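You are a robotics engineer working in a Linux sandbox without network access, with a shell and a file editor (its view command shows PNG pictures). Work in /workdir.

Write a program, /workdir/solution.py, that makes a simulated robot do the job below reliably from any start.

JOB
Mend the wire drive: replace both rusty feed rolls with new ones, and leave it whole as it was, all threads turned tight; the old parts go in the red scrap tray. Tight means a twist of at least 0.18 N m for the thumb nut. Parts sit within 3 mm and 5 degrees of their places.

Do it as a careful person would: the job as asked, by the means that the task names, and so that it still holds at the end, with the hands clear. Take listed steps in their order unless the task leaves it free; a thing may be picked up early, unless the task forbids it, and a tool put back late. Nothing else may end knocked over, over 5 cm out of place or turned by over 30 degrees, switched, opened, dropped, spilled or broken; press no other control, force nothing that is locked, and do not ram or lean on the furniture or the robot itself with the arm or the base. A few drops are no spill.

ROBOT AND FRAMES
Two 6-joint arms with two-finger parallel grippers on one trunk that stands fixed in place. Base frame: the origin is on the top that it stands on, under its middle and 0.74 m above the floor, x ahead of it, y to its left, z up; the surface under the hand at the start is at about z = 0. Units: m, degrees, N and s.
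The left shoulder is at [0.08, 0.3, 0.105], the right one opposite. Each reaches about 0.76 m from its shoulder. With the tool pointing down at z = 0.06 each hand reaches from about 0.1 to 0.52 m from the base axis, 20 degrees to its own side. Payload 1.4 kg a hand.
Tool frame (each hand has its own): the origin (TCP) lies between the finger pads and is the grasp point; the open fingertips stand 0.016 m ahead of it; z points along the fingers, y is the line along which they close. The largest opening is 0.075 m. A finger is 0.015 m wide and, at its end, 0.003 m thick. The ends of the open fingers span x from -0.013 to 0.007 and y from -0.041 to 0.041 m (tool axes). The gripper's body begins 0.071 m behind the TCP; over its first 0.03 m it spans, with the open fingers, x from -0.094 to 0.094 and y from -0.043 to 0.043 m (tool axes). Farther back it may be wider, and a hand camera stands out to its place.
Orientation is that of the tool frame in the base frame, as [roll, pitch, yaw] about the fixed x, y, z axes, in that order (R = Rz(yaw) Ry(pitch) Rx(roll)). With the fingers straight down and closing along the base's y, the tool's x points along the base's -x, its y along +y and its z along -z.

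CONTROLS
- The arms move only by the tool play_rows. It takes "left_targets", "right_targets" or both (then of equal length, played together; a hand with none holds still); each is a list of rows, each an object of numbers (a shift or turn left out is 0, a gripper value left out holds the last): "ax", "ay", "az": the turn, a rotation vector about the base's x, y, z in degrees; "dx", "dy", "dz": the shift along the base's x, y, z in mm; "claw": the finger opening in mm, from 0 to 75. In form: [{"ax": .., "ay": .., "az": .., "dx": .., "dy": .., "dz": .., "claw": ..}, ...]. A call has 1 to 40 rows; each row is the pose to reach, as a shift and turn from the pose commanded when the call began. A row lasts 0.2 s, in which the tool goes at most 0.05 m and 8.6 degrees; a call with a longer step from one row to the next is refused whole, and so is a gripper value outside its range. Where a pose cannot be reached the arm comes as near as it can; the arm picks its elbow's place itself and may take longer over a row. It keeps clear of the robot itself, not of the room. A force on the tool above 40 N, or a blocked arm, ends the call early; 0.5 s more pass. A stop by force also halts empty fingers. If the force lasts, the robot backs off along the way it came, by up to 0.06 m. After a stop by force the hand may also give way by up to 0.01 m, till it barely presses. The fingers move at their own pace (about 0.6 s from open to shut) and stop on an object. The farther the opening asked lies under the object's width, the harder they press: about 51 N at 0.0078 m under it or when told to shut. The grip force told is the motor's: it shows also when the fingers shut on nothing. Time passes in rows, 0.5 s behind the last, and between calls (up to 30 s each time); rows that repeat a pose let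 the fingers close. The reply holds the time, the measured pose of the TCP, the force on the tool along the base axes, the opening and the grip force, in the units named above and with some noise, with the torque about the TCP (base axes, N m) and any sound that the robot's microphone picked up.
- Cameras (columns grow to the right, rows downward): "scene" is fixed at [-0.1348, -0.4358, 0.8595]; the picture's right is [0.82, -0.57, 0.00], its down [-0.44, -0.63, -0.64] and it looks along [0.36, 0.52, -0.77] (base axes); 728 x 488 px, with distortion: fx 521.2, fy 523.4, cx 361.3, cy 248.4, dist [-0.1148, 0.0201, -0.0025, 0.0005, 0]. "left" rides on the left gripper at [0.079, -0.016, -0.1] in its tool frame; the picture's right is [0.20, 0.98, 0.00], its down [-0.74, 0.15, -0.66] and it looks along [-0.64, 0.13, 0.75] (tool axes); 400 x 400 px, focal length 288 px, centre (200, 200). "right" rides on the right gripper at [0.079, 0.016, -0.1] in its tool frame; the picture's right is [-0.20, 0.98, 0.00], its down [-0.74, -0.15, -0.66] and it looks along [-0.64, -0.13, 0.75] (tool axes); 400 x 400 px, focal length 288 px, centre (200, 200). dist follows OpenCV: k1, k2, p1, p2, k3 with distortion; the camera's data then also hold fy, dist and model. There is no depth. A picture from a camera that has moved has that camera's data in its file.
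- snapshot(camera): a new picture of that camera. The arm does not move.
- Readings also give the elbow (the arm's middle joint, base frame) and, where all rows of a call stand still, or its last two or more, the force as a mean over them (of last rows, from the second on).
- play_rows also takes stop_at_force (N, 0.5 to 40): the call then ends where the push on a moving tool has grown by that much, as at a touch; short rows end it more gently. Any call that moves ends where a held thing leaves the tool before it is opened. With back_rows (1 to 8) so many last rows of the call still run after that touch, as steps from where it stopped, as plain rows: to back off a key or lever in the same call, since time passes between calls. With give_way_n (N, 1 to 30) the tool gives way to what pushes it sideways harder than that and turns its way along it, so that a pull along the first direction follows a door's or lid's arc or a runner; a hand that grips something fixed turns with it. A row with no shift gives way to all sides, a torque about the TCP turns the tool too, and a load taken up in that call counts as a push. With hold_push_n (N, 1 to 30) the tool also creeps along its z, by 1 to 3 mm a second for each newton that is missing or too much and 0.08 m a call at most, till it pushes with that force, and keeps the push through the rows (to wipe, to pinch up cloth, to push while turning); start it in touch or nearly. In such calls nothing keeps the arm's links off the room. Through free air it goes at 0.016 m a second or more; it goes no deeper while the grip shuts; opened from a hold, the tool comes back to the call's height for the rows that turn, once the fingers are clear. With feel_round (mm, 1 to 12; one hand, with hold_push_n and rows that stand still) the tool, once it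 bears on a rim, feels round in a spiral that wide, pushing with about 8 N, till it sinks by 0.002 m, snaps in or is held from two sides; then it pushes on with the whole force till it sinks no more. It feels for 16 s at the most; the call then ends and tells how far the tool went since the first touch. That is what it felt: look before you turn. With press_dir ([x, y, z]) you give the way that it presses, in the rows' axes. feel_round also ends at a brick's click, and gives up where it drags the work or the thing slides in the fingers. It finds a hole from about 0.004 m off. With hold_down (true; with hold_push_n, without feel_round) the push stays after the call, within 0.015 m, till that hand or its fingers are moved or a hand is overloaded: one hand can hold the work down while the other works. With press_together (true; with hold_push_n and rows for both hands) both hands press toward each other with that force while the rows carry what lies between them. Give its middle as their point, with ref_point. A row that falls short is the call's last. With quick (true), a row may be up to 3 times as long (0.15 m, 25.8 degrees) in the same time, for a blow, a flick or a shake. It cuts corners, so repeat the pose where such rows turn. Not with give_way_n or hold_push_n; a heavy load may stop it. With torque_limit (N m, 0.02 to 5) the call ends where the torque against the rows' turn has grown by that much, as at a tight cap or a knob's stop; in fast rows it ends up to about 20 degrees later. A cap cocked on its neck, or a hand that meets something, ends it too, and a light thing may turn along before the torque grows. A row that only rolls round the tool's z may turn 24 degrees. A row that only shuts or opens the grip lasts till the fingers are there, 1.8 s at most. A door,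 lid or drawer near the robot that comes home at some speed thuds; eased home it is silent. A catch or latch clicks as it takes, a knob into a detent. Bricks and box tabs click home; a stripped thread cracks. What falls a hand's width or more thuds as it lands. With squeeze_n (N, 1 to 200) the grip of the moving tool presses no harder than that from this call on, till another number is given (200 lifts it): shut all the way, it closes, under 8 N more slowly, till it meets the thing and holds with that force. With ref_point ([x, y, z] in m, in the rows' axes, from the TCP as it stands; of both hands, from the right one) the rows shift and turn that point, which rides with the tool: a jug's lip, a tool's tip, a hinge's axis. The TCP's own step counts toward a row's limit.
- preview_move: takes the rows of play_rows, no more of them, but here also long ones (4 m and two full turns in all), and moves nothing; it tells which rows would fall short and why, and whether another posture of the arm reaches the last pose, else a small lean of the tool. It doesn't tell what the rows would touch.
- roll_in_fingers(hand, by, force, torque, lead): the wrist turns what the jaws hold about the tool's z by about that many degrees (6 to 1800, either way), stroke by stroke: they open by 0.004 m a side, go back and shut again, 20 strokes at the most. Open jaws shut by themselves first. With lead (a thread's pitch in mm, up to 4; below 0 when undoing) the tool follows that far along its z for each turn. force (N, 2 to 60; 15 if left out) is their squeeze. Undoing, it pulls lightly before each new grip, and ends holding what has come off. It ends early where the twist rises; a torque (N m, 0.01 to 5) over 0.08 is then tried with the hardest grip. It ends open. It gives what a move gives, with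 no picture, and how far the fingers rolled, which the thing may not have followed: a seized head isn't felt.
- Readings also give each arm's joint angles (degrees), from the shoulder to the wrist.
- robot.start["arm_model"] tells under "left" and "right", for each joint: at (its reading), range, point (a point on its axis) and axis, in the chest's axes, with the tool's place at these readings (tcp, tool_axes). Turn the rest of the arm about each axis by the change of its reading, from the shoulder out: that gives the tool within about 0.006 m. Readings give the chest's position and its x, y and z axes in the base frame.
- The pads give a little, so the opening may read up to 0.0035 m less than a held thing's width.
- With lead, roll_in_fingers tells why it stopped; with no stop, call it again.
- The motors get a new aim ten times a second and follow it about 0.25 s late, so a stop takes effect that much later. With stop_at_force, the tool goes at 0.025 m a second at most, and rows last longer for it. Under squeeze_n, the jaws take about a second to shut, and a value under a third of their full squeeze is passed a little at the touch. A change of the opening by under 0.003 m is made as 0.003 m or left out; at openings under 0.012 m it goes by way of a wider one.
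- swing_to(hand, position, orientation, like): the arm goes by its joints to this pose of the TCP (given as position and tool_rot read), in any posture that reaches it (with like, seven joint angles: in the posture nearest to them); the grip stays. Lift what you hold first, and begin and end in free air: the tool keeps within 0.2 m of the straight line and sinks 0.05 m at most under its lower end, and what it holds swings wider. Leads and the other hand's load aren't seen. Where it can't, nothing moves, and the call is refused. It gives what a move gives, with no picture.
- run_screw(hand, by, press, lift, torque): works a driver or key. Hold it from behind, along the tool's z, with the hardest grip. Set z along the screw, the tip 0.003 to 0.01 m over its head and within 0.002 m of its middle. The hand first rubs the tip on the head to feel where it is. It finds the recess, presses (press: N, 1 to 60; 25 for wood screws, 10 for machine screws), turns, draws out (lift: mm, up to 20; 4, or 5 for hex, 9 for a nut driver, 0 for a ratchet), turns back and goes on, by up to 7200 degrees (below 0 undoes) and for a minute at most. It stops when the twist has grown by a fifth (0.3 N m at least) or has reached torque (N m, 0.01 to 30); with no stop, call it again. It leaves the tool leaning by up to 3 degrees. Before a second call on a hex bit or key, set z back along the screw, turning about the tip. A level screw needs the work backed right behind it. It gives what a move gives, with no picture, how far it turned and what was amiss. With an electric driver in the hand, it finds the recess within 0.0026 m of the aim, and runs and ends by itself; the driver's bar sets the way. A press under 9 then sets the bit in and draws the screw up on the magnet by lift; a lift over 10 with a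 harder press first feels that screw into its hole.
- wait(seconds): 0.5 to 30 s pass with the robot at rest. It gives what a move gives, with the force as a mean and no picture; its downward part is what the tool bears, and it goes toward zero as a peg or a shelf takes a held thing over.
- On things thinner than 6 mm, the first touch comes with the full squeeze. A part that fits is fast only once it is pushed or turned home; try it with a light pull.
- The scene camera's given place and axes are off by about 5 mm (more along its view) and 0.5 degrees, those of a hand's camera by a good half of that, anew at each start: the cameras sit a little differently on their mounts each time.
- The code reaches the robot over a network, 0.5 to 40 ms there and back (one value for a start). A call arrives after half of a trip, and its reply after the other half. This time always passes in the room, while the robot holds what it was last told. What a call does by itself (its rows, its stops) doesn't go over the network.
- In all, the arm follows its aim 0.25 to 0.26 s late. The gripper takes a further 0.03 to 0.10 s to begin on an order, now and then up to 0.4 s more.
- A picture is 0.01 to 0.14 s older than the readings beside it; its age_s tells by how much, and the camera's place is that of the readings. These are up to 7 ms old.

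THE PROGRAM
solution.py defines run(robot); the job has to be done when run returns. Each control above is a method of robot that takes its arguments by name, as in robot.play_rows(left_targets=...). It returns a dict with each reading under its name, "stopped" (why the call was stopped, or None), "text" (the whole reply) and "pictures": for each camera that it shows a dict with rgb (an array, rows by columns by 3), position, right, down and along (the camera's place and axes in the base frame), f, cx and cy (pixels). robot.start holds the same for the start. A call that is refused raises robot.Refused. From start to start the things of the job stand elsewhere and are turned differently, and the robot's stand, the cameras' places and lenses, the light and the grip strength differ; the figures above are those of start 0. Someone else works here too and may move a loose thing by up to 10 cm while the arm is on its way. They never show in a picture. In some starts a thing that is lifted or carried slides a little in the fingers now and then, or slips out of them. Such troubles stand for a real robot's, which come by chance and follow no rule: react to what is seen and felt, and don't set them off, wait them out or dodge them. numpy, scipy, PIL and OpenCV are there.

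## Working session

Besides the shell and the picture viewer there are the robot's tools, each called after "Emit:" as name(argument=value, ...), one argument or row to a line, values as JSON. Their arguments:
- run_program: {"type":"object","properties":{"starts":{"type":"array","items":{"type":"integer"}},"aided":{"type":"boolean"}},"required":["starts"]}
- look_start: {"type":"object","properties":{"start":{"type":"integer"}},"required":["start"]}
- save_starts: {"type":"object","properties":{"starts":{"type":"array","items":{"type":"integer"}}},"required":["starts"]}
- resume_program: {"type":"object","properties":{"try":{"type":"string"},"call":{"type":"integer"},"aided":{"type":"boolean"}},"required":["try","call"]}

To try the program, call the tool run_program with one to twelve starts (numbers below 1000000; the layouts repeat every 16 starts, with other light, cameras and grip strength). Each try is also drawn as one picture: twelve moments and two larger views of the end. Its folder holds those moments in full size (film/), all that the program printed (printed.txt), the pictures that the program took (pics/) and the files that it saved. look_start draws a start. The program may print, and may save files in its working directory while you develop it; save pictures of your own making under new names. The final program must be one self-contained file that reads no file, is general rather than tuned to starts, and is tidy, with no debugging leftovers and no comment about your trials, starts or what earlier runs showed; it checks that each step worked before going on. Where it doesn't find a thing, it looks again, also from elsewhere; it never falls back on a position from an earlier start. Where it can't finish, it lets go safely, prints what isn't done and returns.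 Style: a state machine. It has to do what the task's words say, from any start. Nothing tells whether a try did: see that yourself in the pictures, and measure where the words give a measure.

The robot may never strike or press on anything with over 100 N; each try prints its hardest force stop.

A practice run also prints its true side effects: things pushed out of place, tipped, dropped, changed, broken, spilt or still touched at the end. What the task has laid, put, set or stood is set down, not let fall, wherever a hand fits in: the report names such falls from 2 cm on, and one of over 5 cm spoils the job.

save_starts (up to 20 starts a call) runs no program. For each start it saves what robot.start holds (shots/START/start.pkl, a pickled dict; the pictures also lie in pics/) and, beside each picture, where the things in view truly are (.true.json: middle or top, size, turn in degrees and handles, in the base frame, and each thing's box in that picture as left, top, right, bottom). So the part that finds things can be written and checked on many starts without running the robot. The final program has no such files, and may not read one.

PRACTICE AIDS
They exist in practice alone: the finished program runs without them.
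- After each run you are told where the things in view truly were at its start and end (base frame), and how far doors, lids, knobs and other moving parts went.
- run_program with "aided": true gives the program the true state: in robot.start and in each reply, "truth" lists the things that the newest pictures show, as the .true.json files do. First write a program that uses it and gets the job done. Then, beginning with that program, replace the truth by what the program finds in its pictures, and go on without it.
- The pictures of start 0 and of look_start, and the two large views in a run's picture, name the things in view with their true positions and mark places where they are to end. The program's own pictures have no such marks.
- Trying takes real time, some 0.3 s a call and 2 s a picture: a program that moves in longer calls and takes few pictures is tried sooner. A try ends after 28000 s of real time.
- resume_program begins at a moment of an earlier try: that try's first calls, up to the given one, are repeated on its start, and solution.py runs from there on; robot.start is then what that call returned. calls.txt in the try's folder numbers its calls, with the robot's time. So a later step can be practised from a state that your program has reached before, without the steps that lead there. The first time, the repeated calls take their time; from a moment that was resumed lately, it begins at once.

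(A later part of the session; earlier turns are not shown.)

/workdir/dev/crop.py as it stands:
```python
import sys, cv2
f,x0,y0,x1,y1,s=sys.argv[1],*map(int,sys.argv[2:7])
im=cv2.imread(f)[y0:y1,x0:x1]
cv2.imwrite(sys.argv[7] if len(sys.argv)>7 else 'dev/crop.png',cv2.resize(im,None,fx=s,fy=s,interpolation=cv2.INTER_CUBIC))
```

View /workdir/dev/c1.png

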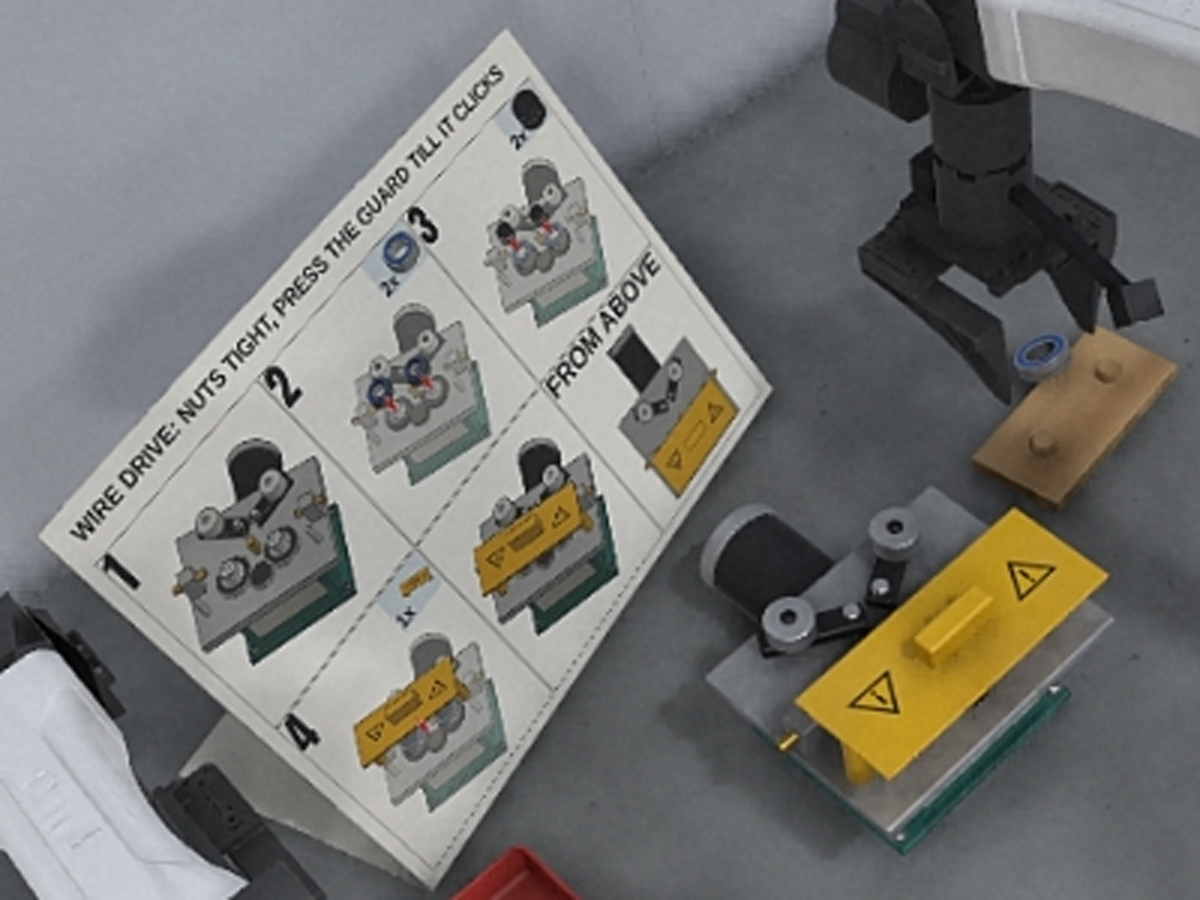

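View /workdir/dev/c3.png

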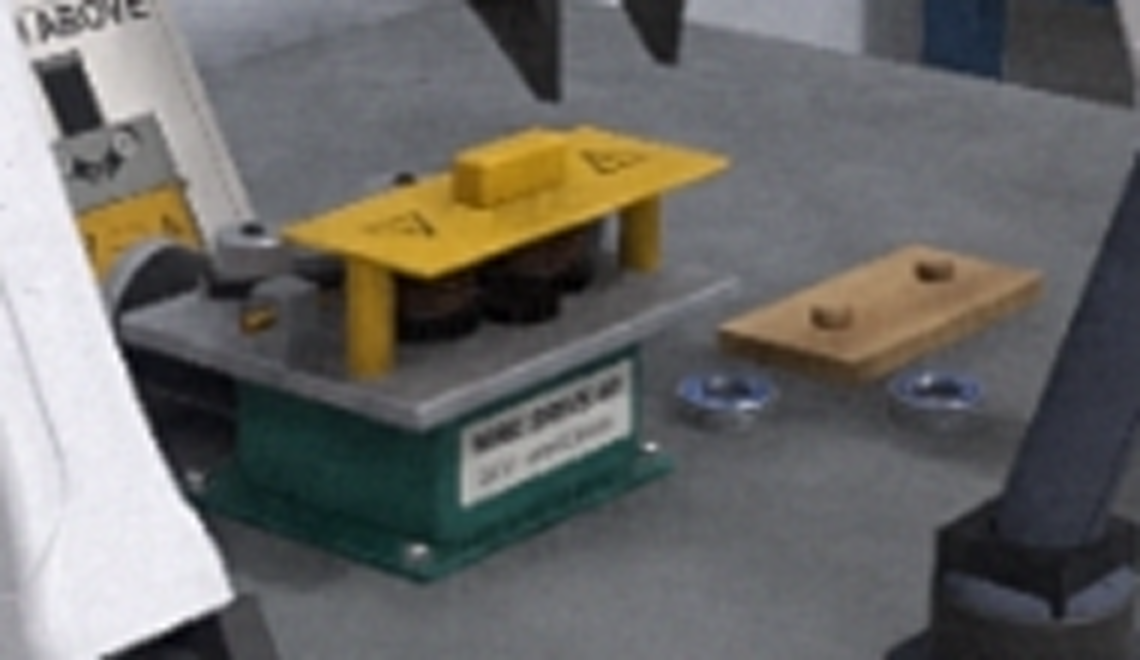

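```bash
cd /workdir; cat > dev/kin.py <<'E'
import numpy as np
from scipy.spatial.transform import Rotation as Rot
class Kin:
    def __init__(s,m,chest):
        idx=[0,1,3,4,5,6]
        s.at=np.array(m['at'])[idx]; s.rng=np.array(m['range'])[idx]
        s.pt=np.array(m['point'])[idx]+chest; s.ax=np.array(m['axis'])[idx]
        s.ax/=np.linalg.norm(s.ax,axis=1)[:,None]
        s.tcp=np.array(m['tcp'])+chest
        s.R=Rot.from_matrix(np.array(m['tool_axes']).T).as_matrix()
    def fk(s,q,jac=False):
        R=np.eye(3); t=np.zeros(3); P=[];A=[]
        for i in range(6):
            p=R@s.pt[i]+t; a=R@s.ax[i]; P.append(p);A.append(a)
            Ri=Rot.from_rotvec(a*np.radians(q[i]-s.at[i])).as_matrix()
            R=Ri@R; t=Ri@(t-p)+p
        p=R@s.tcp+t
        if jac:
            J=np.array([np.r_[np.cross(a,p-pp),a] for pp,a in zip(P,A)]).T
            return p,R@s.R,J,P
        return p,R@s.R
    def ik(s,p,R,q0=None):
        q=np.array(s.at if q0 is None else q0,float)
        for it in range(60):
            pp,RR,J,_=s.fk(q,True)
            e=np.r_[p-pp,0.2*Rot.from_matrix(R@RR.T).as_rotvec()]
            J[3:]*=0.2
            if np.linalg.norm(e)<1e-5: break
            dq=np.degrees(np.linalg.solve(J.T@J+1e-4*np.eye(6),J.T@e))
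            dq*=min(1,20/np.abs(dq).max())
            q=np.clip(q+dq,s.rng[:,0],s.rng[:,1])
        return q,np.linalg.norm(e)
def down(yaw,lean=0):
    return Rot.from_euler('z',yaw,degrees=True).as_matrix()@Rot.from_euler('y',-lean,degrees=True).as_matrix()@np.diag([-1.,1,-1])
E
cat > dev/b.py <<'E'
import pickle,sys; sys.path.insert(0,'dev')
from kin import *
np.set_printoptions(precision=3,suppress=True,linewidth=200)
d=pickle.load(open('shots/0/start.pkl','rb'))
k=Kin(d['arm_model']['right'],np.array([0,0,0.105]))
print(k.fk(k.at))
print('max radius for vertical tool; rows z, cols rel yaw')
for z in [0.01,0.06,0.1,0.12,0.14,0.16,0.2,0.25]:
    row=[]
    for yaw in [0,30,60,90,110]:
        q=None; ok=[]
        for r in np.arange(0.3,0.7,0.005):
            q,e=k.ik(np.array([0.06+r,-0.3,z]),down(yaw),q)
            if e<1e-3: ok.append(r)
            else: break
        q=None
        for r in np.arange(0.3,0.0,-0.005):
            q,e=k.ik(np.array([0.06+r,-0.3,z]),down(yaw),q)
            if e<1e-3: ok.append(r)
            else: break
        row.append((round(float(min(ok)),3),round(float(max(ok)),3)) if ok else None)
    print(z,row)
print('lean')
for z in [0.01,0.1,0.14,0.2,0.25,0.3]:
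    row=[]
    for lean in [-30,-15,0,15,30,45]:
        ok=[];q=None
        for r in np.arange(0.0,0.8,0.01):
            q,e=k.ik(np.array([0.06+r,-0.3,z]),down(0,lean),None)
            if e<1e-3: ok.append(r)
        row.append((round(float(min(ok)),3),round(float(max(ok)),3)) if ok else None)
    print(z,row)
E
python3 dev/b.py
```

```text
(array([ 0.398, -0.297,  0.118]), array([[-0.999, -0.004, -0.032],
       [-0.004,  1.   ,  0.003],
       [ 0.032,  0.003, -0.999]]))
max radius for vertical tool; rows z, cols rel yaw
0.01 [(0.005, 0.465), (0.005, 0.475), (0.005, 0.49), (0.005, 0.51), (0.005, 0.525)]
0.06 [(0.005, 0.44), (0.005, 0.45), (0.005, 0.465), (0.01, 0.485), (0.035, 0.5)]
0.1 [(0.035, 0.41), (0.04, 0.415), (0.045, 0.43), (0.065, 0.45), (0.08, 0.47)]
0.12 [(0.055, 0.39), (0.06, 0.395), (0.07, 0.41), (0.09, 0.43), (0.105, 0.445)]
0.14 [(0.085, 0.36), (0.09, 0.365), (0.1, 0.38), (0.12, 0.405), (0.135, 0.42)]
0.16 [(0.12, 0.325), (0.125, 0.33), (0.14, 0.345), (0.16, 0.365), (0.175, 0.38)]
0.2 [None, None, None, None, None]
0.25 [None, None, None, None, None]
lean
0.01 [(0.0, 0.3), (0.0, 0.39), (0.0, 0.46), (0.01, 0.53), (0.06, 0.6), (0.13, 0.66)]
0.1 [(0.06, 0.15), (0.04, 0.29), (0.04, 0.41), (0.04, 0.49), (0.04, 0.56), (0.07, 0.63)]
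0.14 [None, None, (0.09, 0.36), (0.06, 0.47), (0.05, 0.54), (0.04, 0.61)]
0.2 [None, None, None, (0.13, 0.4), (0.08, 0.5), (0.05, 0.58)]
0.25 [None, None, None, None, (0.13, 0.45), (0.07, 0.54)]
0.3 [None, None, None, None, (0.23, 0.35), (0.11, 0.49)]
```

```bash
cd /workdir; cat > dev/base.py <<'E'
import pickle, os, time
np.set_printoptions(precision=4,suppress=True,linewidth=200)
def rotm(rpy): return Rot.from_euler('xyz',rpy,degrees=True).as_matrix()
def rpy(R): return Rot.from_matrix(R).as_euler('xyz',degrees=True)
LOG=[]
def rec(tag,r,**k):
    LOG.append((tag,r,k))
def dump():
    pickle.dump(LOG,open('log.pkl','wb'))
class Arm:
    def __init__(s,robot,side):
        s.r=robot; s.side=side; s.last=robot.start
        s.p=np.array(robot.start[side+'_position']); s.R=rotm(robot.start[side+'_tool_rot'])
    def meas(s):
        return np.array(s.last[s.side+'_position']),rotm(s.last[s.side+'_tool_rot'])
    def rows(s,p,R,claw=None,v=0.04,w=7.5,hold=0):
        d=np.array(p)-s.p; rv=Rot.from_matrix(R@s.R.T).as_rotvec(degrees=True)
        n=int(max(1,np.ceil(np.linalg.norm(d)/v),np.ceil(np.linalg.norm(rv)/w)))
        rows=[]
        for i in list(range(1,n+1))+[n]*hold:
            a=i/n
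            row=dict(dx=d[0]*a*1e3,dy=d[1]*a*1e3,dz=d[2]*a*1e3,ax=rv[0]*a,ay=rv[1]*a,az=rv[2]*a)
            if claw is not None: row['claw']=claw
            rows.append({k:float(x) for k,x in row.items()})
        return rows
    def go(s,p=None,R=None,claw=None,v=0.04,w=7.5,hold=0,say=True,**kw):
        p=s.p if p is None else np.array(p,float); R=s.R if R is None else R
        rows=s.rows(p,R,claw,v,w,hold)
        s.last=s.r.play_rows(**{s.side+'_targets':rows},**kw)
        s.p,s.R=p,R
        rec('go',s.last,side=s.side,p=p,R=R,claw=claw)
        if say: s.say()
        return s.last
    def say(s):
        mp,mR=s.meas(); L=s.last; sd=s.side
        print(sd,'t',L['t'],'cmd',s.p,'err mm',((mp-s.p)*1e3).round(1),'deg',Rot.from_matrix(mR@s.R.T).as_rotvec(degrees=True).round(1),'F',L[sd+'_contact_force'],'T',L[sd+'_torque'],'w',L[sd+'_width'],L[sd+'_grip_force'],'q',L[sd+'_joint angles'],'stop',L['stopped'])
    def snap(s,cam=None):
        r=s.r.snapshot(camera=cam or s.side); rec('snap',r,side=cam or s.side); return r
E
cat > dev/e1.py <<'E'
def run(robot):
    print(os.getcwd(), os.listdir('.'), [a for a in dir(robot) if not a.startswith('__')])
    rec('start',robot.start)
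    print(robot.start.get('truth'))
    R=Arm(robot,'right'); L=Arm(robot,'left')
    r=R.go([0.36,-0.3,0.22],down(0,20)); print(r['text']); print(r.keys(), r['pictures'].keys())
    r=R.snap(); print(r['text']); print(r.keys(), r['pictures'].keys())
    R.go([0.30,-0.15,0.24],down(45,25)); R.snap()
    R.go([0.27,-0.03,0.22],down(60,25)); R.snap()
    R.go([0.26,0.0,0.2],down(90,20)); R.snap()
    R.go([0.30,0.0,0.2],down(0,20)); R.snap()
    R.go([0.36,0.0,0.22],down(0,20)); R.snap()
    R.go([0.25,-0.1,0.2],down(60,40)); R.snap()
    R.go([0.22,-0.12,0.14],down(60,40)); R.snap()
    R.go([0.3,-0.3,0.25],down(0,30)); R.snap()
    R.go([0.45,-0.05,0.25],down(10,35)); R.snap()
    R.go([0.3,-0.3,0.25],down(0,30));
    L.go([0.45,0.2,0.25],down(-20,30)); L.snap()
    L.go([0.27,0.03,0.22],down(-60,25)); L.snap()
    L.go([0.26,0.0,0.2],down(-90,20)); L.snap()
    L.snap('scene')
    print(robot.preview_move(right_targets=[dict(dz=300)])['text'])
    dump()
E
cat dev/kin.py dev/base.py dev/e1.py > solution.py
```

```text
(no output)
```

Emit:
run_program(
  starts=[0],
  aided=true,
)

```text
start 0: the program ran to its end; ended at 25 s after 29 calls; force stops 0; side effects: none; picture: runs/002_start0/film.png
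truly, at the start (base frame, m): new feed roll middle [0.147, -0.223, 0.006], turned -41.0 degrees; new feed roll middle [0.163, -0.049, 0.006], turned 6.0 degrees; roll guard middle [0.238, 0.0, 0.111], turned -90.0 degrees; scrap top [0.32, 0.3, 0.004], turned -90.0 degrees; red scrap tray middle [0.32, 0.3, 0.015], turned -90.0 degrees; peg board middle [0.25, -0.27, 0.01], turned -90.0 degrees; leaflet middle [0.625, 0.11, 0.133], turned -100.0 degrees
truly, at the end (base frame, m): new feed roll middle [0.147, -0.223, 0.006], turned -41.0 degrees; new feed roll middle [0.163, -0.049, 0.006], turned 6.0 degrees; roll guard middle [0.238, 0.0, 0.111], turned -90.0 degrees; scrap top [0.32, 0.3, 0.004], turned -90.0 degrees; peg board middle [0.25, -0.27, 0.01], turned -90.0 degrees; red scrap tray middle [0.32, 0.3, 0.015], turned -90.0 degrees; leaflet middle [0.625, 0.11, 0.133], turned -100.0 degrees
q [30.2, -5.3, 0.0, 83.6, 77.5, 84.1, -12.9] stop None
right t 4.4 cmd [ 0.27 -0.03  0.22] err mm [-1.  -2.3 -0.2] deg [-0.3  0.3  0.1] F [-3.3, -5.3, -5.7] T [0.08, -0.04, 0.08] w 0.075 0.0 q [51.2, 5.3, 0.0, 77.8, 72.5, 86.2, -8.1] stop None
right t 5.9 cmd [0.26 0.   0.2 ] err mm [ 0.8 -1.5 -0.3] deg [ 0.1 -0.5 -0.7] F [-5.5, -5.9, -6.6] T [0.05, -0.09, -0.1] w 0.075 0.1 q [54.8, 14.4, 0.0, 70.7, 78.0, 79.1, -33.0] stop None
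right t 8.9 cmd [0.3 0.  0.2] err mm [-1.5 -0.1  1. ] deg [ 0.3 -0.1  0.5] F [-4.3, -7.1, -6.5] T [0.02, 0.05, 0.15] w 0.075 0.1 q [53.3, 23.1, 0.0, 58.2, 86.0, 105.7, 51.1] stop None
right t 9.6 cmd [0.36 0.   0.22] err mm [-48.2   0.4 -16.2] deg [ 0.3 -0.3  0.1] F [-5.4, -8.2, -6.9] T [0.06, -0.07, -0.02] w 0.075 0.0 q [51.8, 25.7, 0.0, 53.6, 87.5, 105.6, 50.0] stop None
right t 11.9 cmd [ 0.25 -0.1   0.2 ] err mm [-47.8  -0.2 -16.4] deg [ 0.2  0.1 -0.4] F [0.5, 1.7, 3.3] T [-0.08, 0.02, -0.11] w 0.075 0.0 q [52.2, -31.7, 0.0, 120.2, 51.6, 85.1, -5.6] stop None
right t 12.9 cmd [ 0.22 -0.12  0.14] err mm [-47.3   0.7 -16.2] deg [0.1 0.1 0. ] F [2.2, 0.6, 3.4] T [-0.06, 0.04, 0.05] w 0.075 0.1 q [56.7, -42.2, 0.0, 137.9, 44.4, 87.7, -2.5] stop None
right t 15.2 cmd [ 0.3  -0.3   0.25] err mm [-48.5   0.3 -16.4] deg [ 0.2 -0.1  0.7] F [-1.8, 1.3, -5.6] T [-0.05, -0.12, 0.07] w 0.075 0.0 q [-0.3, -29.1, 0.0, 102.4, 76.6, 89.4, -0.7] stop None
right t 17.3 cmd [ 0.45 -0.05  0.25] err mm [-49.2  -2.1 -15.5] deg [ 0.5 -0.1  0.4] F [-5.7, -6.0, -6.6] T [0.02, -0.07, 0.08] w 0.075 0.1 q [39.9, 17.1, 0.0, 63.0, 68.2, 106.2, 25.0] stop None
right t 19.5 cmd [ 0.3  -0.3   0.25] err mm [-46.3  -1.2 -15.9] deg [-0.1 -0.4  0. ] F [0.4, 1.9, 0.7] T [-0.06, -0.11, -0.13] w 0.075 0.0 q [-0.4, -28.9, 0.0, 102.3, 76.2, 89.9, -0.5] stop None
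left t 21.0 cmd [0.45 0.2  0.25] err mm [-0.1  2.2 -2. ] deg [0.1 0.3 0.3] F [-8.1, 2.0, -7.8] T [-0.01, -0.08, 0.03] w 0.075 0.0 q [13.4, 17.9, 0.0, 56.9, 75.7, 86.9, -5.5] stop None
left t 22.9 cmd [0.27 0.03 0.22] err mm [-0.4  0.8  2.1] deg [-0.2 -0.2 -0.4] F [1.8, -2.2, 3.2] T [0.02, 0.05, -0.02] w 0.075 0.0 q [51.3, 5.1, 0.0, 77.8, 72.1, 86.2, -8.3] stop None
left t 24.5 cmd [0.26 0.   0.2 ] err mm [1.1 2.  0.5] deg [-0.1 -0.2  0.3] F [3.9, -4.6, 2.4] T [-0.01, -0.05, 0.08] w 0.075 0.1 q [54.6, 14.5, 0.0, 70.3, 78.4, 78.7, -33.5] stop None
right hand would fall short: row 1 (row 1: joint 4 at its end (1 is at the shoulder); short by 0.246 m and 0.0 degrees; no clear posture reaches the last pose from here)
```

```bash
cd /workdir; ls -R runs/002_start0 | head -80; head -c 7000 runs/002_start0/printed.txt; cat runs/002_start0/calls.txt | head -10
```

```text
runs/002_start0:
calls.txt
film
film.png
log.pkl
pics
printed.txt
solution.py

runs/002_start0/film:
00_0s.png
01_6s.png
02_6s.png
03_12s.png
04_12s.png
05_17s.png
06_17s.png
07_23s.png
08_23s.png
09_24s.png
10_24s.png
11_25s.png

runs/002_start0/pics:
000_left.json
000_left.png
000_right.json
000_right.png
000_scene.json
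000_scene.png
002_right.json
002_right.png
004_right.json
004_right.png
006_right.json
006_right.png
009_right.json
009_right.png
011_right.json
011_right.png
013_right.json
013_right.png
016_right.json
016_right.png
018_right.json
018_right.png
020_right.json
020_right.png
023_right.json
023_right.png
026_left.json
026_left.png
029_left.json
029_left.png
031_left.json
031_left.png
032_scene.json
032_scene.png
/workdir/runs/002_start0 ['.link', 'solution.py', 'printed.txt', 'pics'] ['Refused', '_answer', '_n', 'start']
[{'name': 'new feed roll', 'centre': [0.147, -0.223, 0.006], 'size': [0.04, 0.04, 0.012], 'yaw': -41.0, 'tilt': 0, 'foot_top_z': [0.0, 0.012]}, {'name': 'new feed roll', 'centre': [0.163, -0.049, 0.006], 'size': [0.04, 0.04, 0.012], 'yaw': 6.0, 'tilt': 0, 'foot_top_z': [0.0, 0.012]}, {'name': 'roll guard', 'centre': [0.238, 0.0, 0.111], 'size': [0.176, 0.072, 0.066], 'yaw': -90.0, 'tilt': 0, 'foot_top_z': [0.078, 0.144]}, {'name': 'scrap', 'top': [0.32, 0.3, 0.004], 'size': [0.144, 0.104], 'yaw': -90.0}, {'name': 'red scrap tray', 'centre': [0.32, 0.3, 0.015], 'size': [0.15, 0.11, 0.03], 'yaw': -90.0, 'tilt': 0, 'foot_top_z': [0.0, 0.03]}, {'name': 'peg board', 'centre': [0.25, -0.27, 0.01], 'size': [0.15, 0.07, 0.02], 'yaw': -90.0, 'tilt': 0, 'foot_top_z': [0.0, 0.02]}, {'name': 'leaflet', 'centre': [0.625, 0.11, 0.133], 'size': [0.42, 0.193, 0.265], 'yaw': -100.0, 'tilt': 0, 'foot_top_z': [0.0, 0.265]}]
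right t 1.1 cmd [ 0.36 -0.3   0.22] err mm [-0.5  1.6 -1.5] deg [-0.1  0.1  0.1] F [3.2, 0.2, 4.7] T [-0.07, 0.14, 0.06] w 0.075 0.1 q [0.4, 0.8, 0.0, 82.0, 77.4, 90.2, 0.3] stop None
t: 1.1
left_position: [0.3965, 0.2967, 0.1101]
left_tool_rot: [-179.8, -1.6, -180.0]
left_contact_force: [0.7, -0.6, 0.3]
left_torque: [-0.01, -0.01, -0.02]
left_width: 0.075
left_grip_force: 0.0
left_joint angles: [0.4, 25.9, 0.0, 76.4, 79.4, 89.8, 0.4]
left_elbow: [0.1948, 0.2989, 0.343]
right_position: [0.3595, -0.2984, 0.2185]
right_tool_rot: [-179.9, 19.9, -179.9]
right_contact_force: [3.2, 0.2, 4.7]
right_torque: [-0.07, 0.14, 0.06]
right_width: 0.075
right_grip_force: 0.1
right_joint angles: [0.4, 0.8, 0.0, 82.0, 77.4, 90.2, 0.3]
right_elbow: [0.084, -0.3, 0.369]
right joints allow a turn about the tool's z of: [120.0, -120.0]
chest position: [-0.0001, 0.0002, 0.105]
chest axes: [[1.0, 0.0, 0.0], [0.0, 1.0, 0.0], [0.0, 0.0, 1.0]]
dict_keys(['stopped', 'text', 't', 'left_position', 'left_tool_rot', 'left_contact_force', 'left_torque', 'left_width', 'left_grip_force', 'left_joint angles', 'left_elbow', 'right_position', 'right_tool_rot', 'right_contact_force', 'right_torque', 'right_width', 'right_grip_force', 'right_joint angles', 'right_elbow', "right joints allow a turn about the tool's z of", 'chest position', 'chest axes', 'truth', 'pictures']) dict_keys([])
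taken
dict_keys(['stopped', 'text', 'taken', 'truth', 'pictures']) dict_keys(['right'])
right t 3.1 cmd [ 0.3  -0.15  0.24] err mm [ 0.3 -1.3 -0.5] deg [-0.1  0.1 -0.6] F [3.9, 0.2, 4.6] T [-0.01, 0.06, 0.07] w 0.075 0.0 q [30.2, -5.3, 0.0, 83.6, 77.5, 84.1, -12.9] stop None
right t 4.4 cmd [ 0.27 -0.03  0.22] err mm [-1.  -2.3 -0.2] deg [-0.3  0.3  0.1] F [-3.3, -5.3, -5.7] T [0.08, -0.04, 0.08] w 0.075 0.0 q [51.2, 5.3, 0.0, 77.8, 72.5, 86.2, -8.1] stop None
right t 5.9 cmd [0.26 0.   0.2 ] err mm [ 0.8 -1.5 -0.3] deg [ 0.1 -0.5 -0.7] F [-5.5, -5.9, -6.6] T [0.05, -0.09, -0.1] w 0.075 0.1 q [54.8, 14.4, 0.0, 70.7, 78.0, 79.1, -33.0] stop None
right t 8.9 cmd [0.3 0.  0.2] err mm [-1.5 -0.1  1. ] deg [ 0.3 -0.1  0.5] F [-4.3, -7.1, -6.5] T [0.02, 0.05, 0.15] w 0.075 0.1 q [53.3, 23.1, 0.0, 58.2, 86.0, 105.7, 51.1] stop None
right t 9.6 cmd [0.36 0.   0.22] err mm [-48.2   0.4 -16.2] deg [ 0.3 -0.3  0.1] F [-5.4, -8.2, -6.9] T [0.06, -0.07, -0.02] w 0.075 0.0 q [51.8, 25.7, 0.0, 53.6, 87.5, 105.6, 50.0] stop None
right t 11.9 cmd [ 0.25 -0.1   0.2 ] err mm [-47.8  -0.2 -16.4] deg [ 0.2  0.1 -0.4] F [0.5, 1.7, 3.3] T [-0.08, 0.02, -0.11] w 0.075 0.0 q [52.2, -31.7, 0.0, 120.2, 51.6, 85.1, -5.6] stop None
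right t 12.9 cmd [ 0.22 -0.12  0.14] err mm [-47.3   0.7 -16.2] deg [0.1 0.1 0. ] F [2.2, 0.6, 3.4] T [-0.06, 0.04, 0.05] w 0.075 0.1 q [56.7, -42.2, 0.0, 137.9, 44.4, 87.7, -2.5] stop None
right t 15.2 cmd [ 0.3  -0.3   0.25] err mm [-48.5   0.3 -16.4] deg [ 0.2 -0.1  0.7] F [-1.8, 1.3, -5.6] T [-0.05, -0.12, 0.07] w 0.075 0.0 q [-0.3, -29.1, 0.0, 102.4, 76.6, 89.4, -0.7] stop None
right t 17.3 cmd [ 0.45 -0.05  0.25] err mm [-49.2  -2.1 -15.5] deg [ 0.5 -0.1  0.4] F [-5.7, -6.0, -6.6] T [0.02, -0.07, 0.08] w 0.075 0.1 q [39.9, 17.1, 0.0, 63.0, 68.2, 106.2, 25.0] stop None
right t 19.5 cmd [ 0.3  -0.3   0.25] err mm [-46.3  -1.2 -15.9] deg [-0.1 -0.4  0. ] F [0.4, 1.9, 0.7] T [-0.06, -0.11, -0.13] w 0.075 0.0 q [-0.4, -28.9, 0.0, 102.3, 76.2, 89.9, -0.5] stop None
left t 21.0 cmd [0.45 0.2  0.25] err mm [-0.1  2.2 -2. ] deg [0.1 0.3 0.3] F [-8.1, 2.0, -7.8] T [-0.01, -0.08, 0.03] w 0.075 0.0 q [13.4, 17.9, 0.0, 56.9, 75.7, 86.9, -5.5] stop None
left t 22.9 cmd [0.27 0.03 0.22] err mm [-0.4  0.8  2.1] deg [-0.2 -0.2 -0.4] F [1.8, -2.2, 3.2] T [0.02, 0.05, -0.02] w 0.075 0.0 q [51.3, 5.1, 0.0, 77.8, 72.1, 86.2, -8.3] stop None
left t 24.5 cmd [0.26 0.   0.2 ] err mm [1.1 2.  0.5] deg [-0.1 -0.2  0.3] F [3.9, -4.6, 2.4] T [-0.01, -0.05, 0.08] w 0.075 0.1 q [54.6, 14.5, 0.0, 70.3, 78.4, 78.7, -33.5] stop None
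right hand would fall short: row 1 (row 1: joint 4 at its end (1 is at the shoulder); short by 0.246 m and 0.0 degrees; no clear posture reaches the last pose from here)
1 1.1 s play_rows
2 1.1 s snapshot
3 3.1 s play_rows
4 3.1 s snapshot
5 4.4 s play_rows
6 4.4 s snapshot
7 5.9 s play_rows
8 5.9 s snapshot
9 8.9 s play_rows
10 8.9 s snapshot
```

View /workdir/runs/002_start0/film.png

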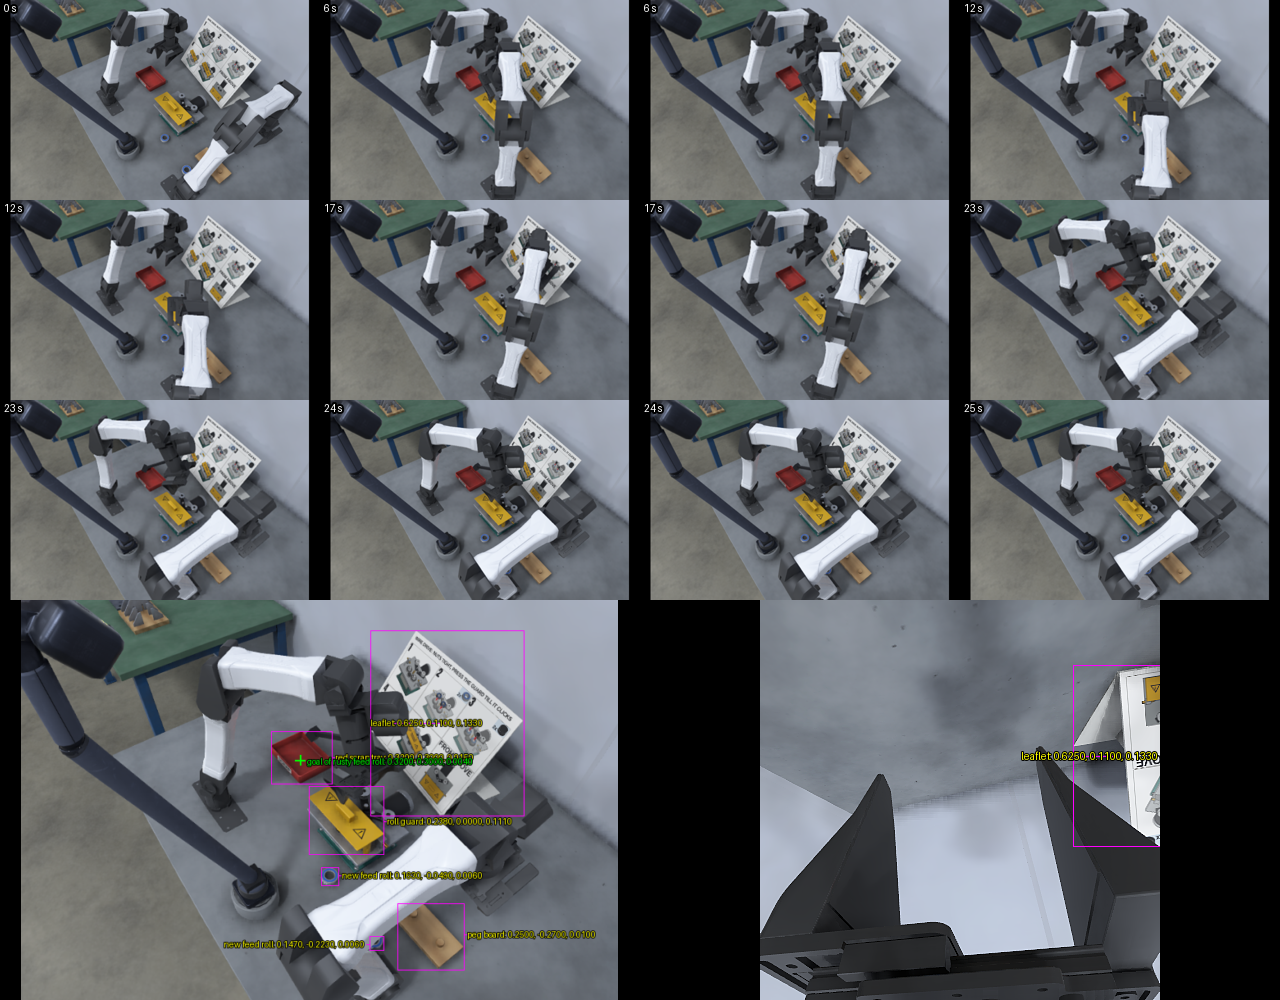

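```bash
cd /workdir; cat > dev/mont.py <<'E'
import sys, cv2, glob, numpy as np, os
def mont(files,out='dev/m.png',cols=4,size=400):
    ims=[]
    for f in files:
        im=cv2.imread(f) if isinstance(f,str) else f
        s=size/max(im.shape[:2]); im=cv2.resize(im,None,fx=s,fy=s,interpolation=cv2.INTER_AREA if s<1 else cv2.INTER_CUBIC)
        c=np.zeros((size,size,3),np.uint8); c[:im.shape[0],:im.shape[1]]=im[:size,:size]
        if isinstance(f,str): cv2.putText(c,os.path.basename(f)[:-4],(3,14),0,0.5,(0,255,0),1)
        ims.append(c)
    while len(ims)%cols: ims.append(np.zeros_like(ims[0]))
    cv2.imwrite(out,np.vstack([np.hstack(ims[i:i+cols]) for i in range(0,len(ims),cols)]))
if __name__=='__main__':
    cols,size=int(sys.argv[1]),int(sys.argv[2]); mont(sys.argv[3:],cols=cols,size=size)
E
python3 dev/mont.py 4 380 runs/002_start0/pics/0{04,06,09,11,13,16,18,20,23}_right.png runs/002_start0/pics/0{26,29,31}_left.png
```

```text
(no output)
```

View /workdir/dev/m.png

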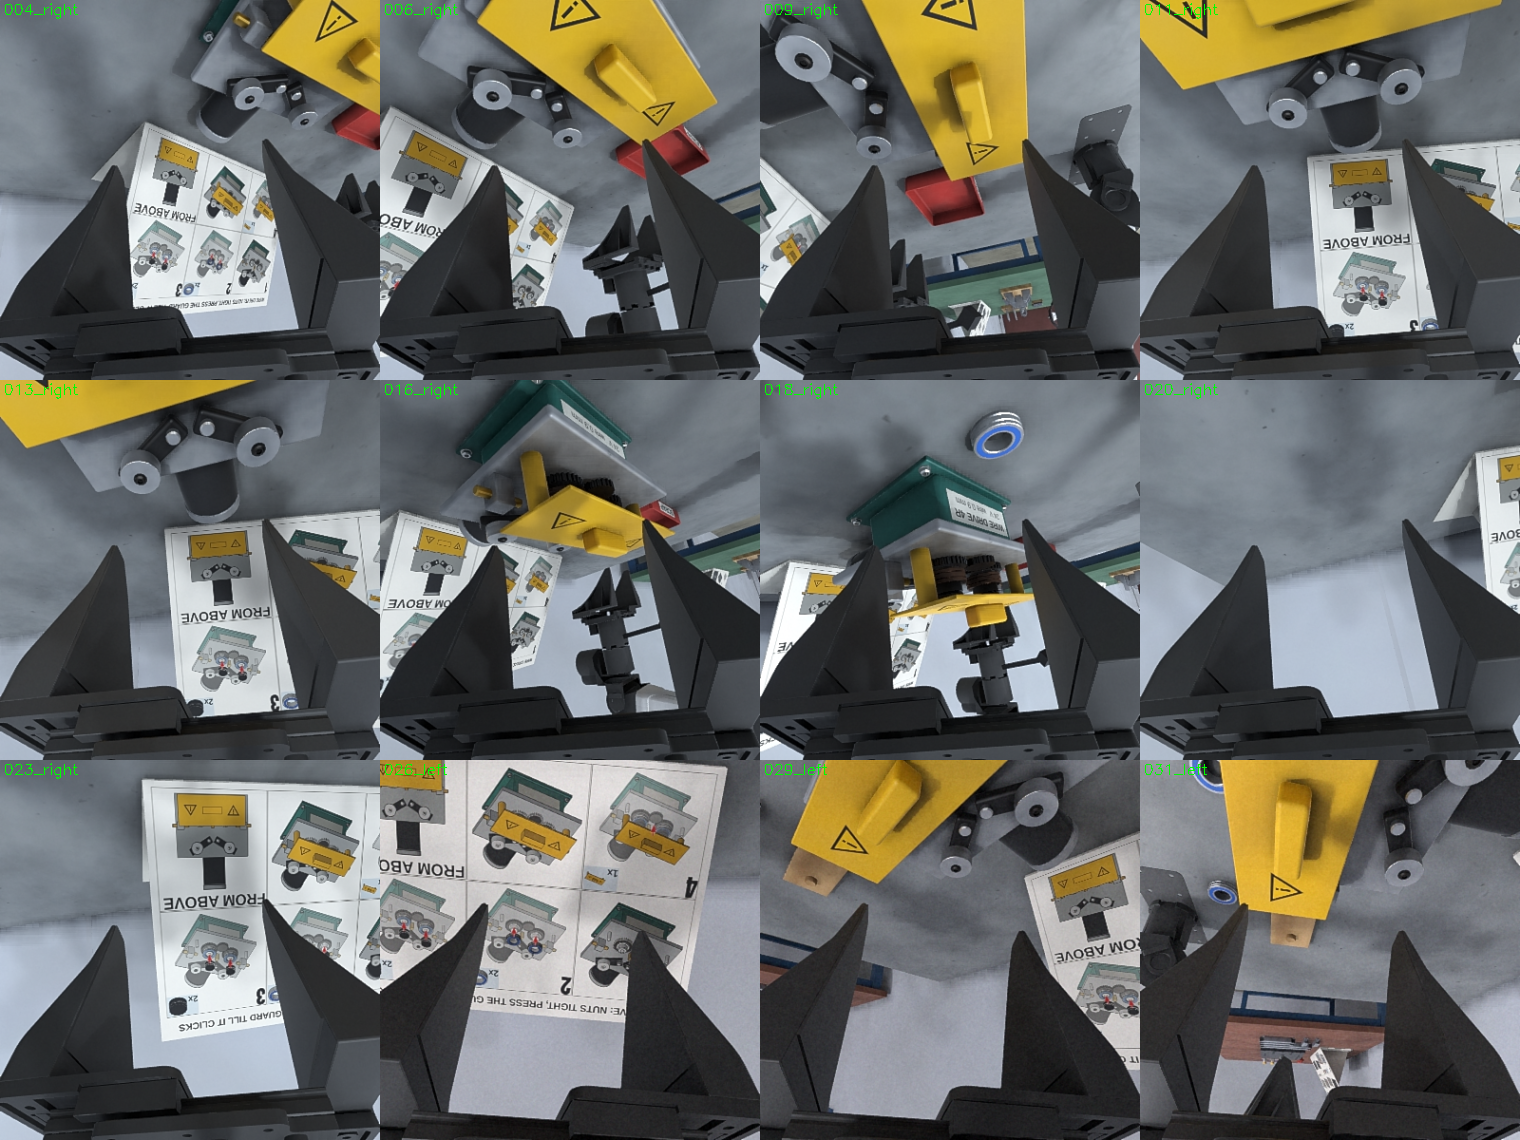

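```bash
cd /workdir; cat > dev/cam.py <<'E'
import json, numpy as np, cv2
def load(f):
    c=json.load(open(f[:-4]+'.json')); c['rgb']=cv2.imread(f)[:,:,::-1].copy()
    for k in ['position','right','down','along']: c[k]=np.array(c[k])
    return c
def proj(c,P):
    P=np.atleast_2d(P)-c['position']
    x=P@c['right']/(P@c['along']); y=P@c['down']/(P@c['along'])
    return np.c_[c['cx']+c['f']*x,c['cy']+c['f']*y]
E
cat > dev/c.py <<'E'
import sys; sys.path.insert(0,'dev')
from cam import *; from mont import mont
ims=[]
for n in ['004_right','006_right','009_right','016_right','018_right','029_left','031_left','011_right']:
    c=load(f'runs/002_start0/pics/{n}.png'); im=c['rgb'][:,:,::-1].copy()
    for z,col in [(0.126,(0,0,255))]:
        P=np.array([[0.238+a*0.036,b*0.088,z] for a,b in [(1,1),(1,-1),(-1,-1),(-1,1)]])
        cv2.polylines(im,[proj(c,P).round().astype(np.int32)],True,col,1)
    P=np.array([[0.238+a*0.007,b*0.023,0.144] for a,b in [(1,1),(1,-1),(-1,-1),(-1,1)]])
    cv2.polylines(im,[proj(c,P).round().astype(np.int32)],True,(255,0,0),1)
    ims.append(im)
mont(ims,cols=4,size=380)
E
python3 dev/c.py; python3 dev/crop.py runs/002_start0/pics/026_left.png 0 0 400 270 4 dev/c1.png;  python3 dev/crop.py runs/002_start0/pics/018_right.png 80 20 330 270 4 dev/c2.png; python3 dev/crop.py runs/002_start0/pics/016_right.png 60 0 310 200 4 dev/c3.png
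```

```text
(no output)
```

View /workdir/dev/m.png

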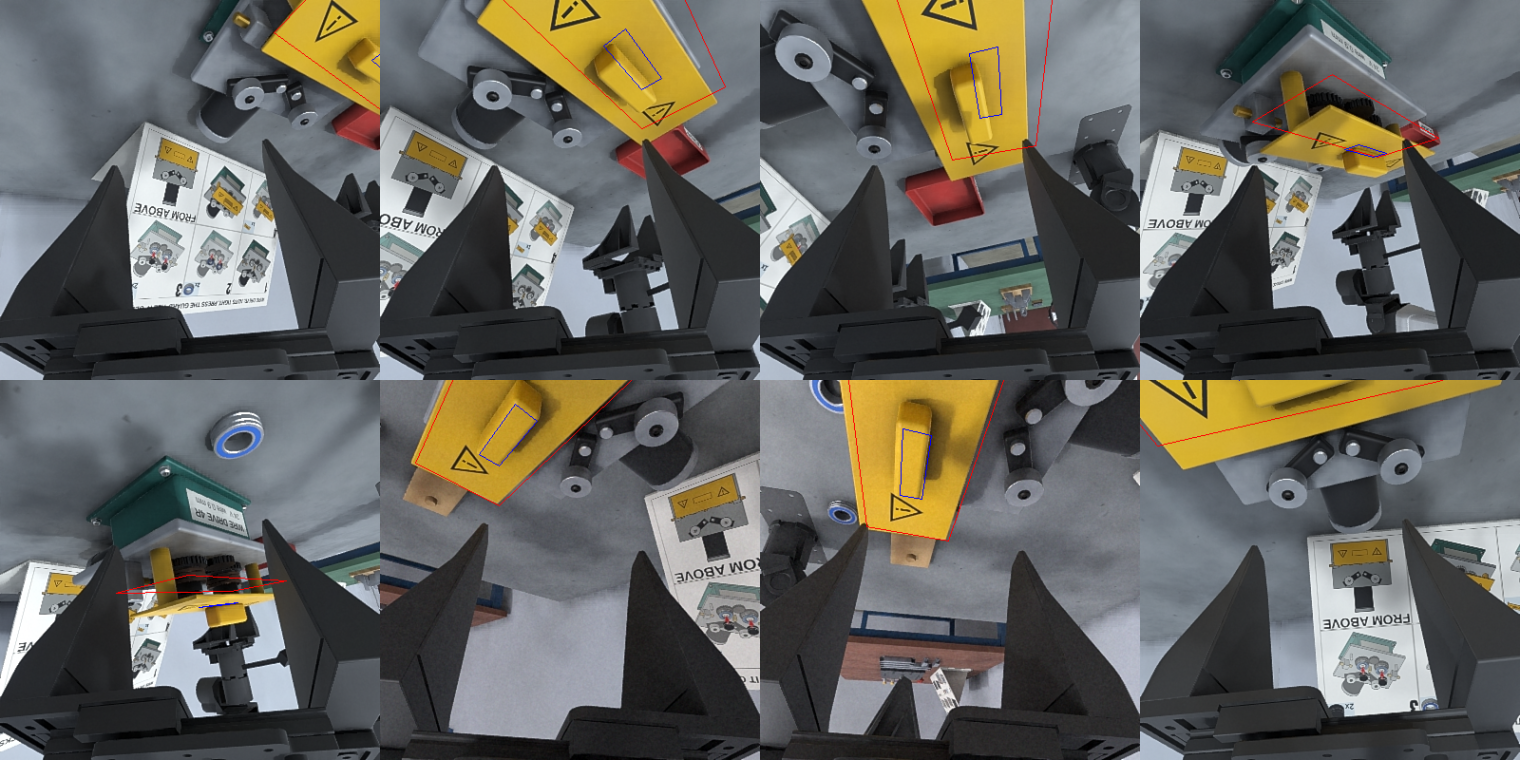

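View /workdir/dev/c1.png

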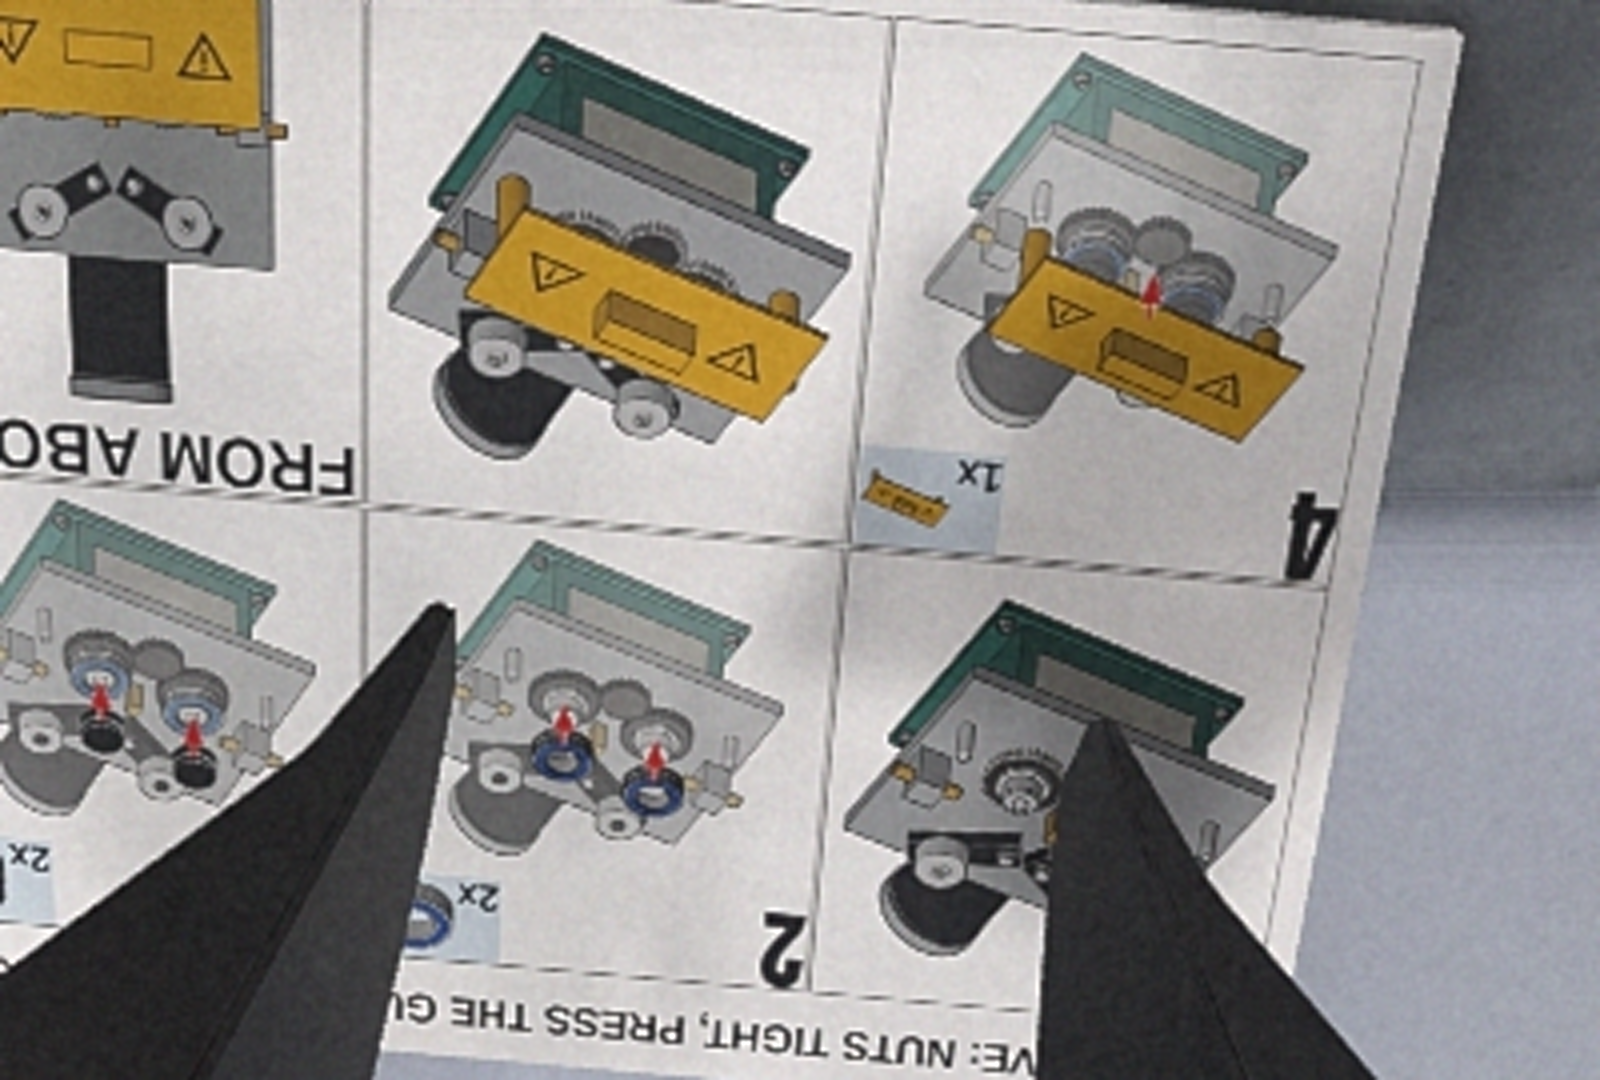

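View /workdir/dev/c2.png

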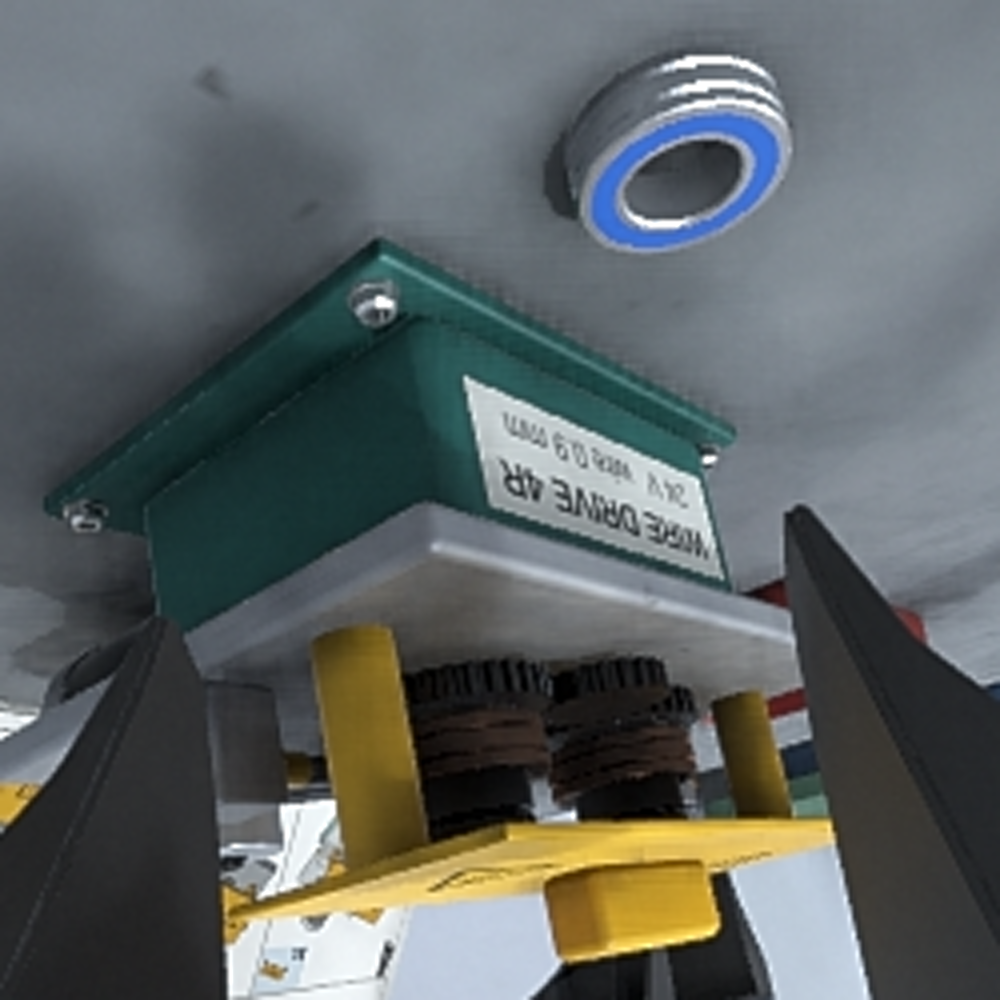

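```bash
cd /workdir; cat > dev/e2.py <<'E'
def truth(r,names=('roll guard',)):
    for t in r['truth']:
        if t['name'] in names: print('   ',{k:v for k,v in t.items() if k!='box'})
def run(robot):
    rec('start',robot.start)
    R=Arm(robot,'right'); L=Arm(robot,'left')
    L.go([0.36,0.3,0.2],down(0,20))
    L.go([0.238,0.0,0.19],down(-90,15)); L.snap()
    L.go([0.238,0.0,0.147],claw=40,v=0.01); L.snap()
    L.go(claw=0,hold=3); L.snap()
    for z in [0.15,0.153,0.156,0.16,0.165,0.175,0.19]:
        r=L.go([0.238,0,z],v=0.003,hold=1); truth(r); print([l for l in r['text'].split('\n') if not l.startswith(('left','right','chest','t:'))])
    L.snap()
    L.go([0.238,0,0.2]); L.snap()
    L.go([0.2,0.15,0.2],down(-20,15)); L.snap()
    r=L.go([0.2,0.17,0.09],down(0,15)); L.snap(); truth(r)
    r=L.go([0.2,0.17,0.06],v=0.003,stop_at_force=6); print(r['text']); truth(L.snap())
    L.go(claw=50,hold=2); truth(L.snap())
    L.p,L.R=L.meas()
    L.go(L.p+[0,0,0.06]); truth(L.snap())
    L.snap('scene')
    dump()
E
cat dev/kin.py dev/base.py dev/e2.py > solution.py
```

```text
(no output)
```

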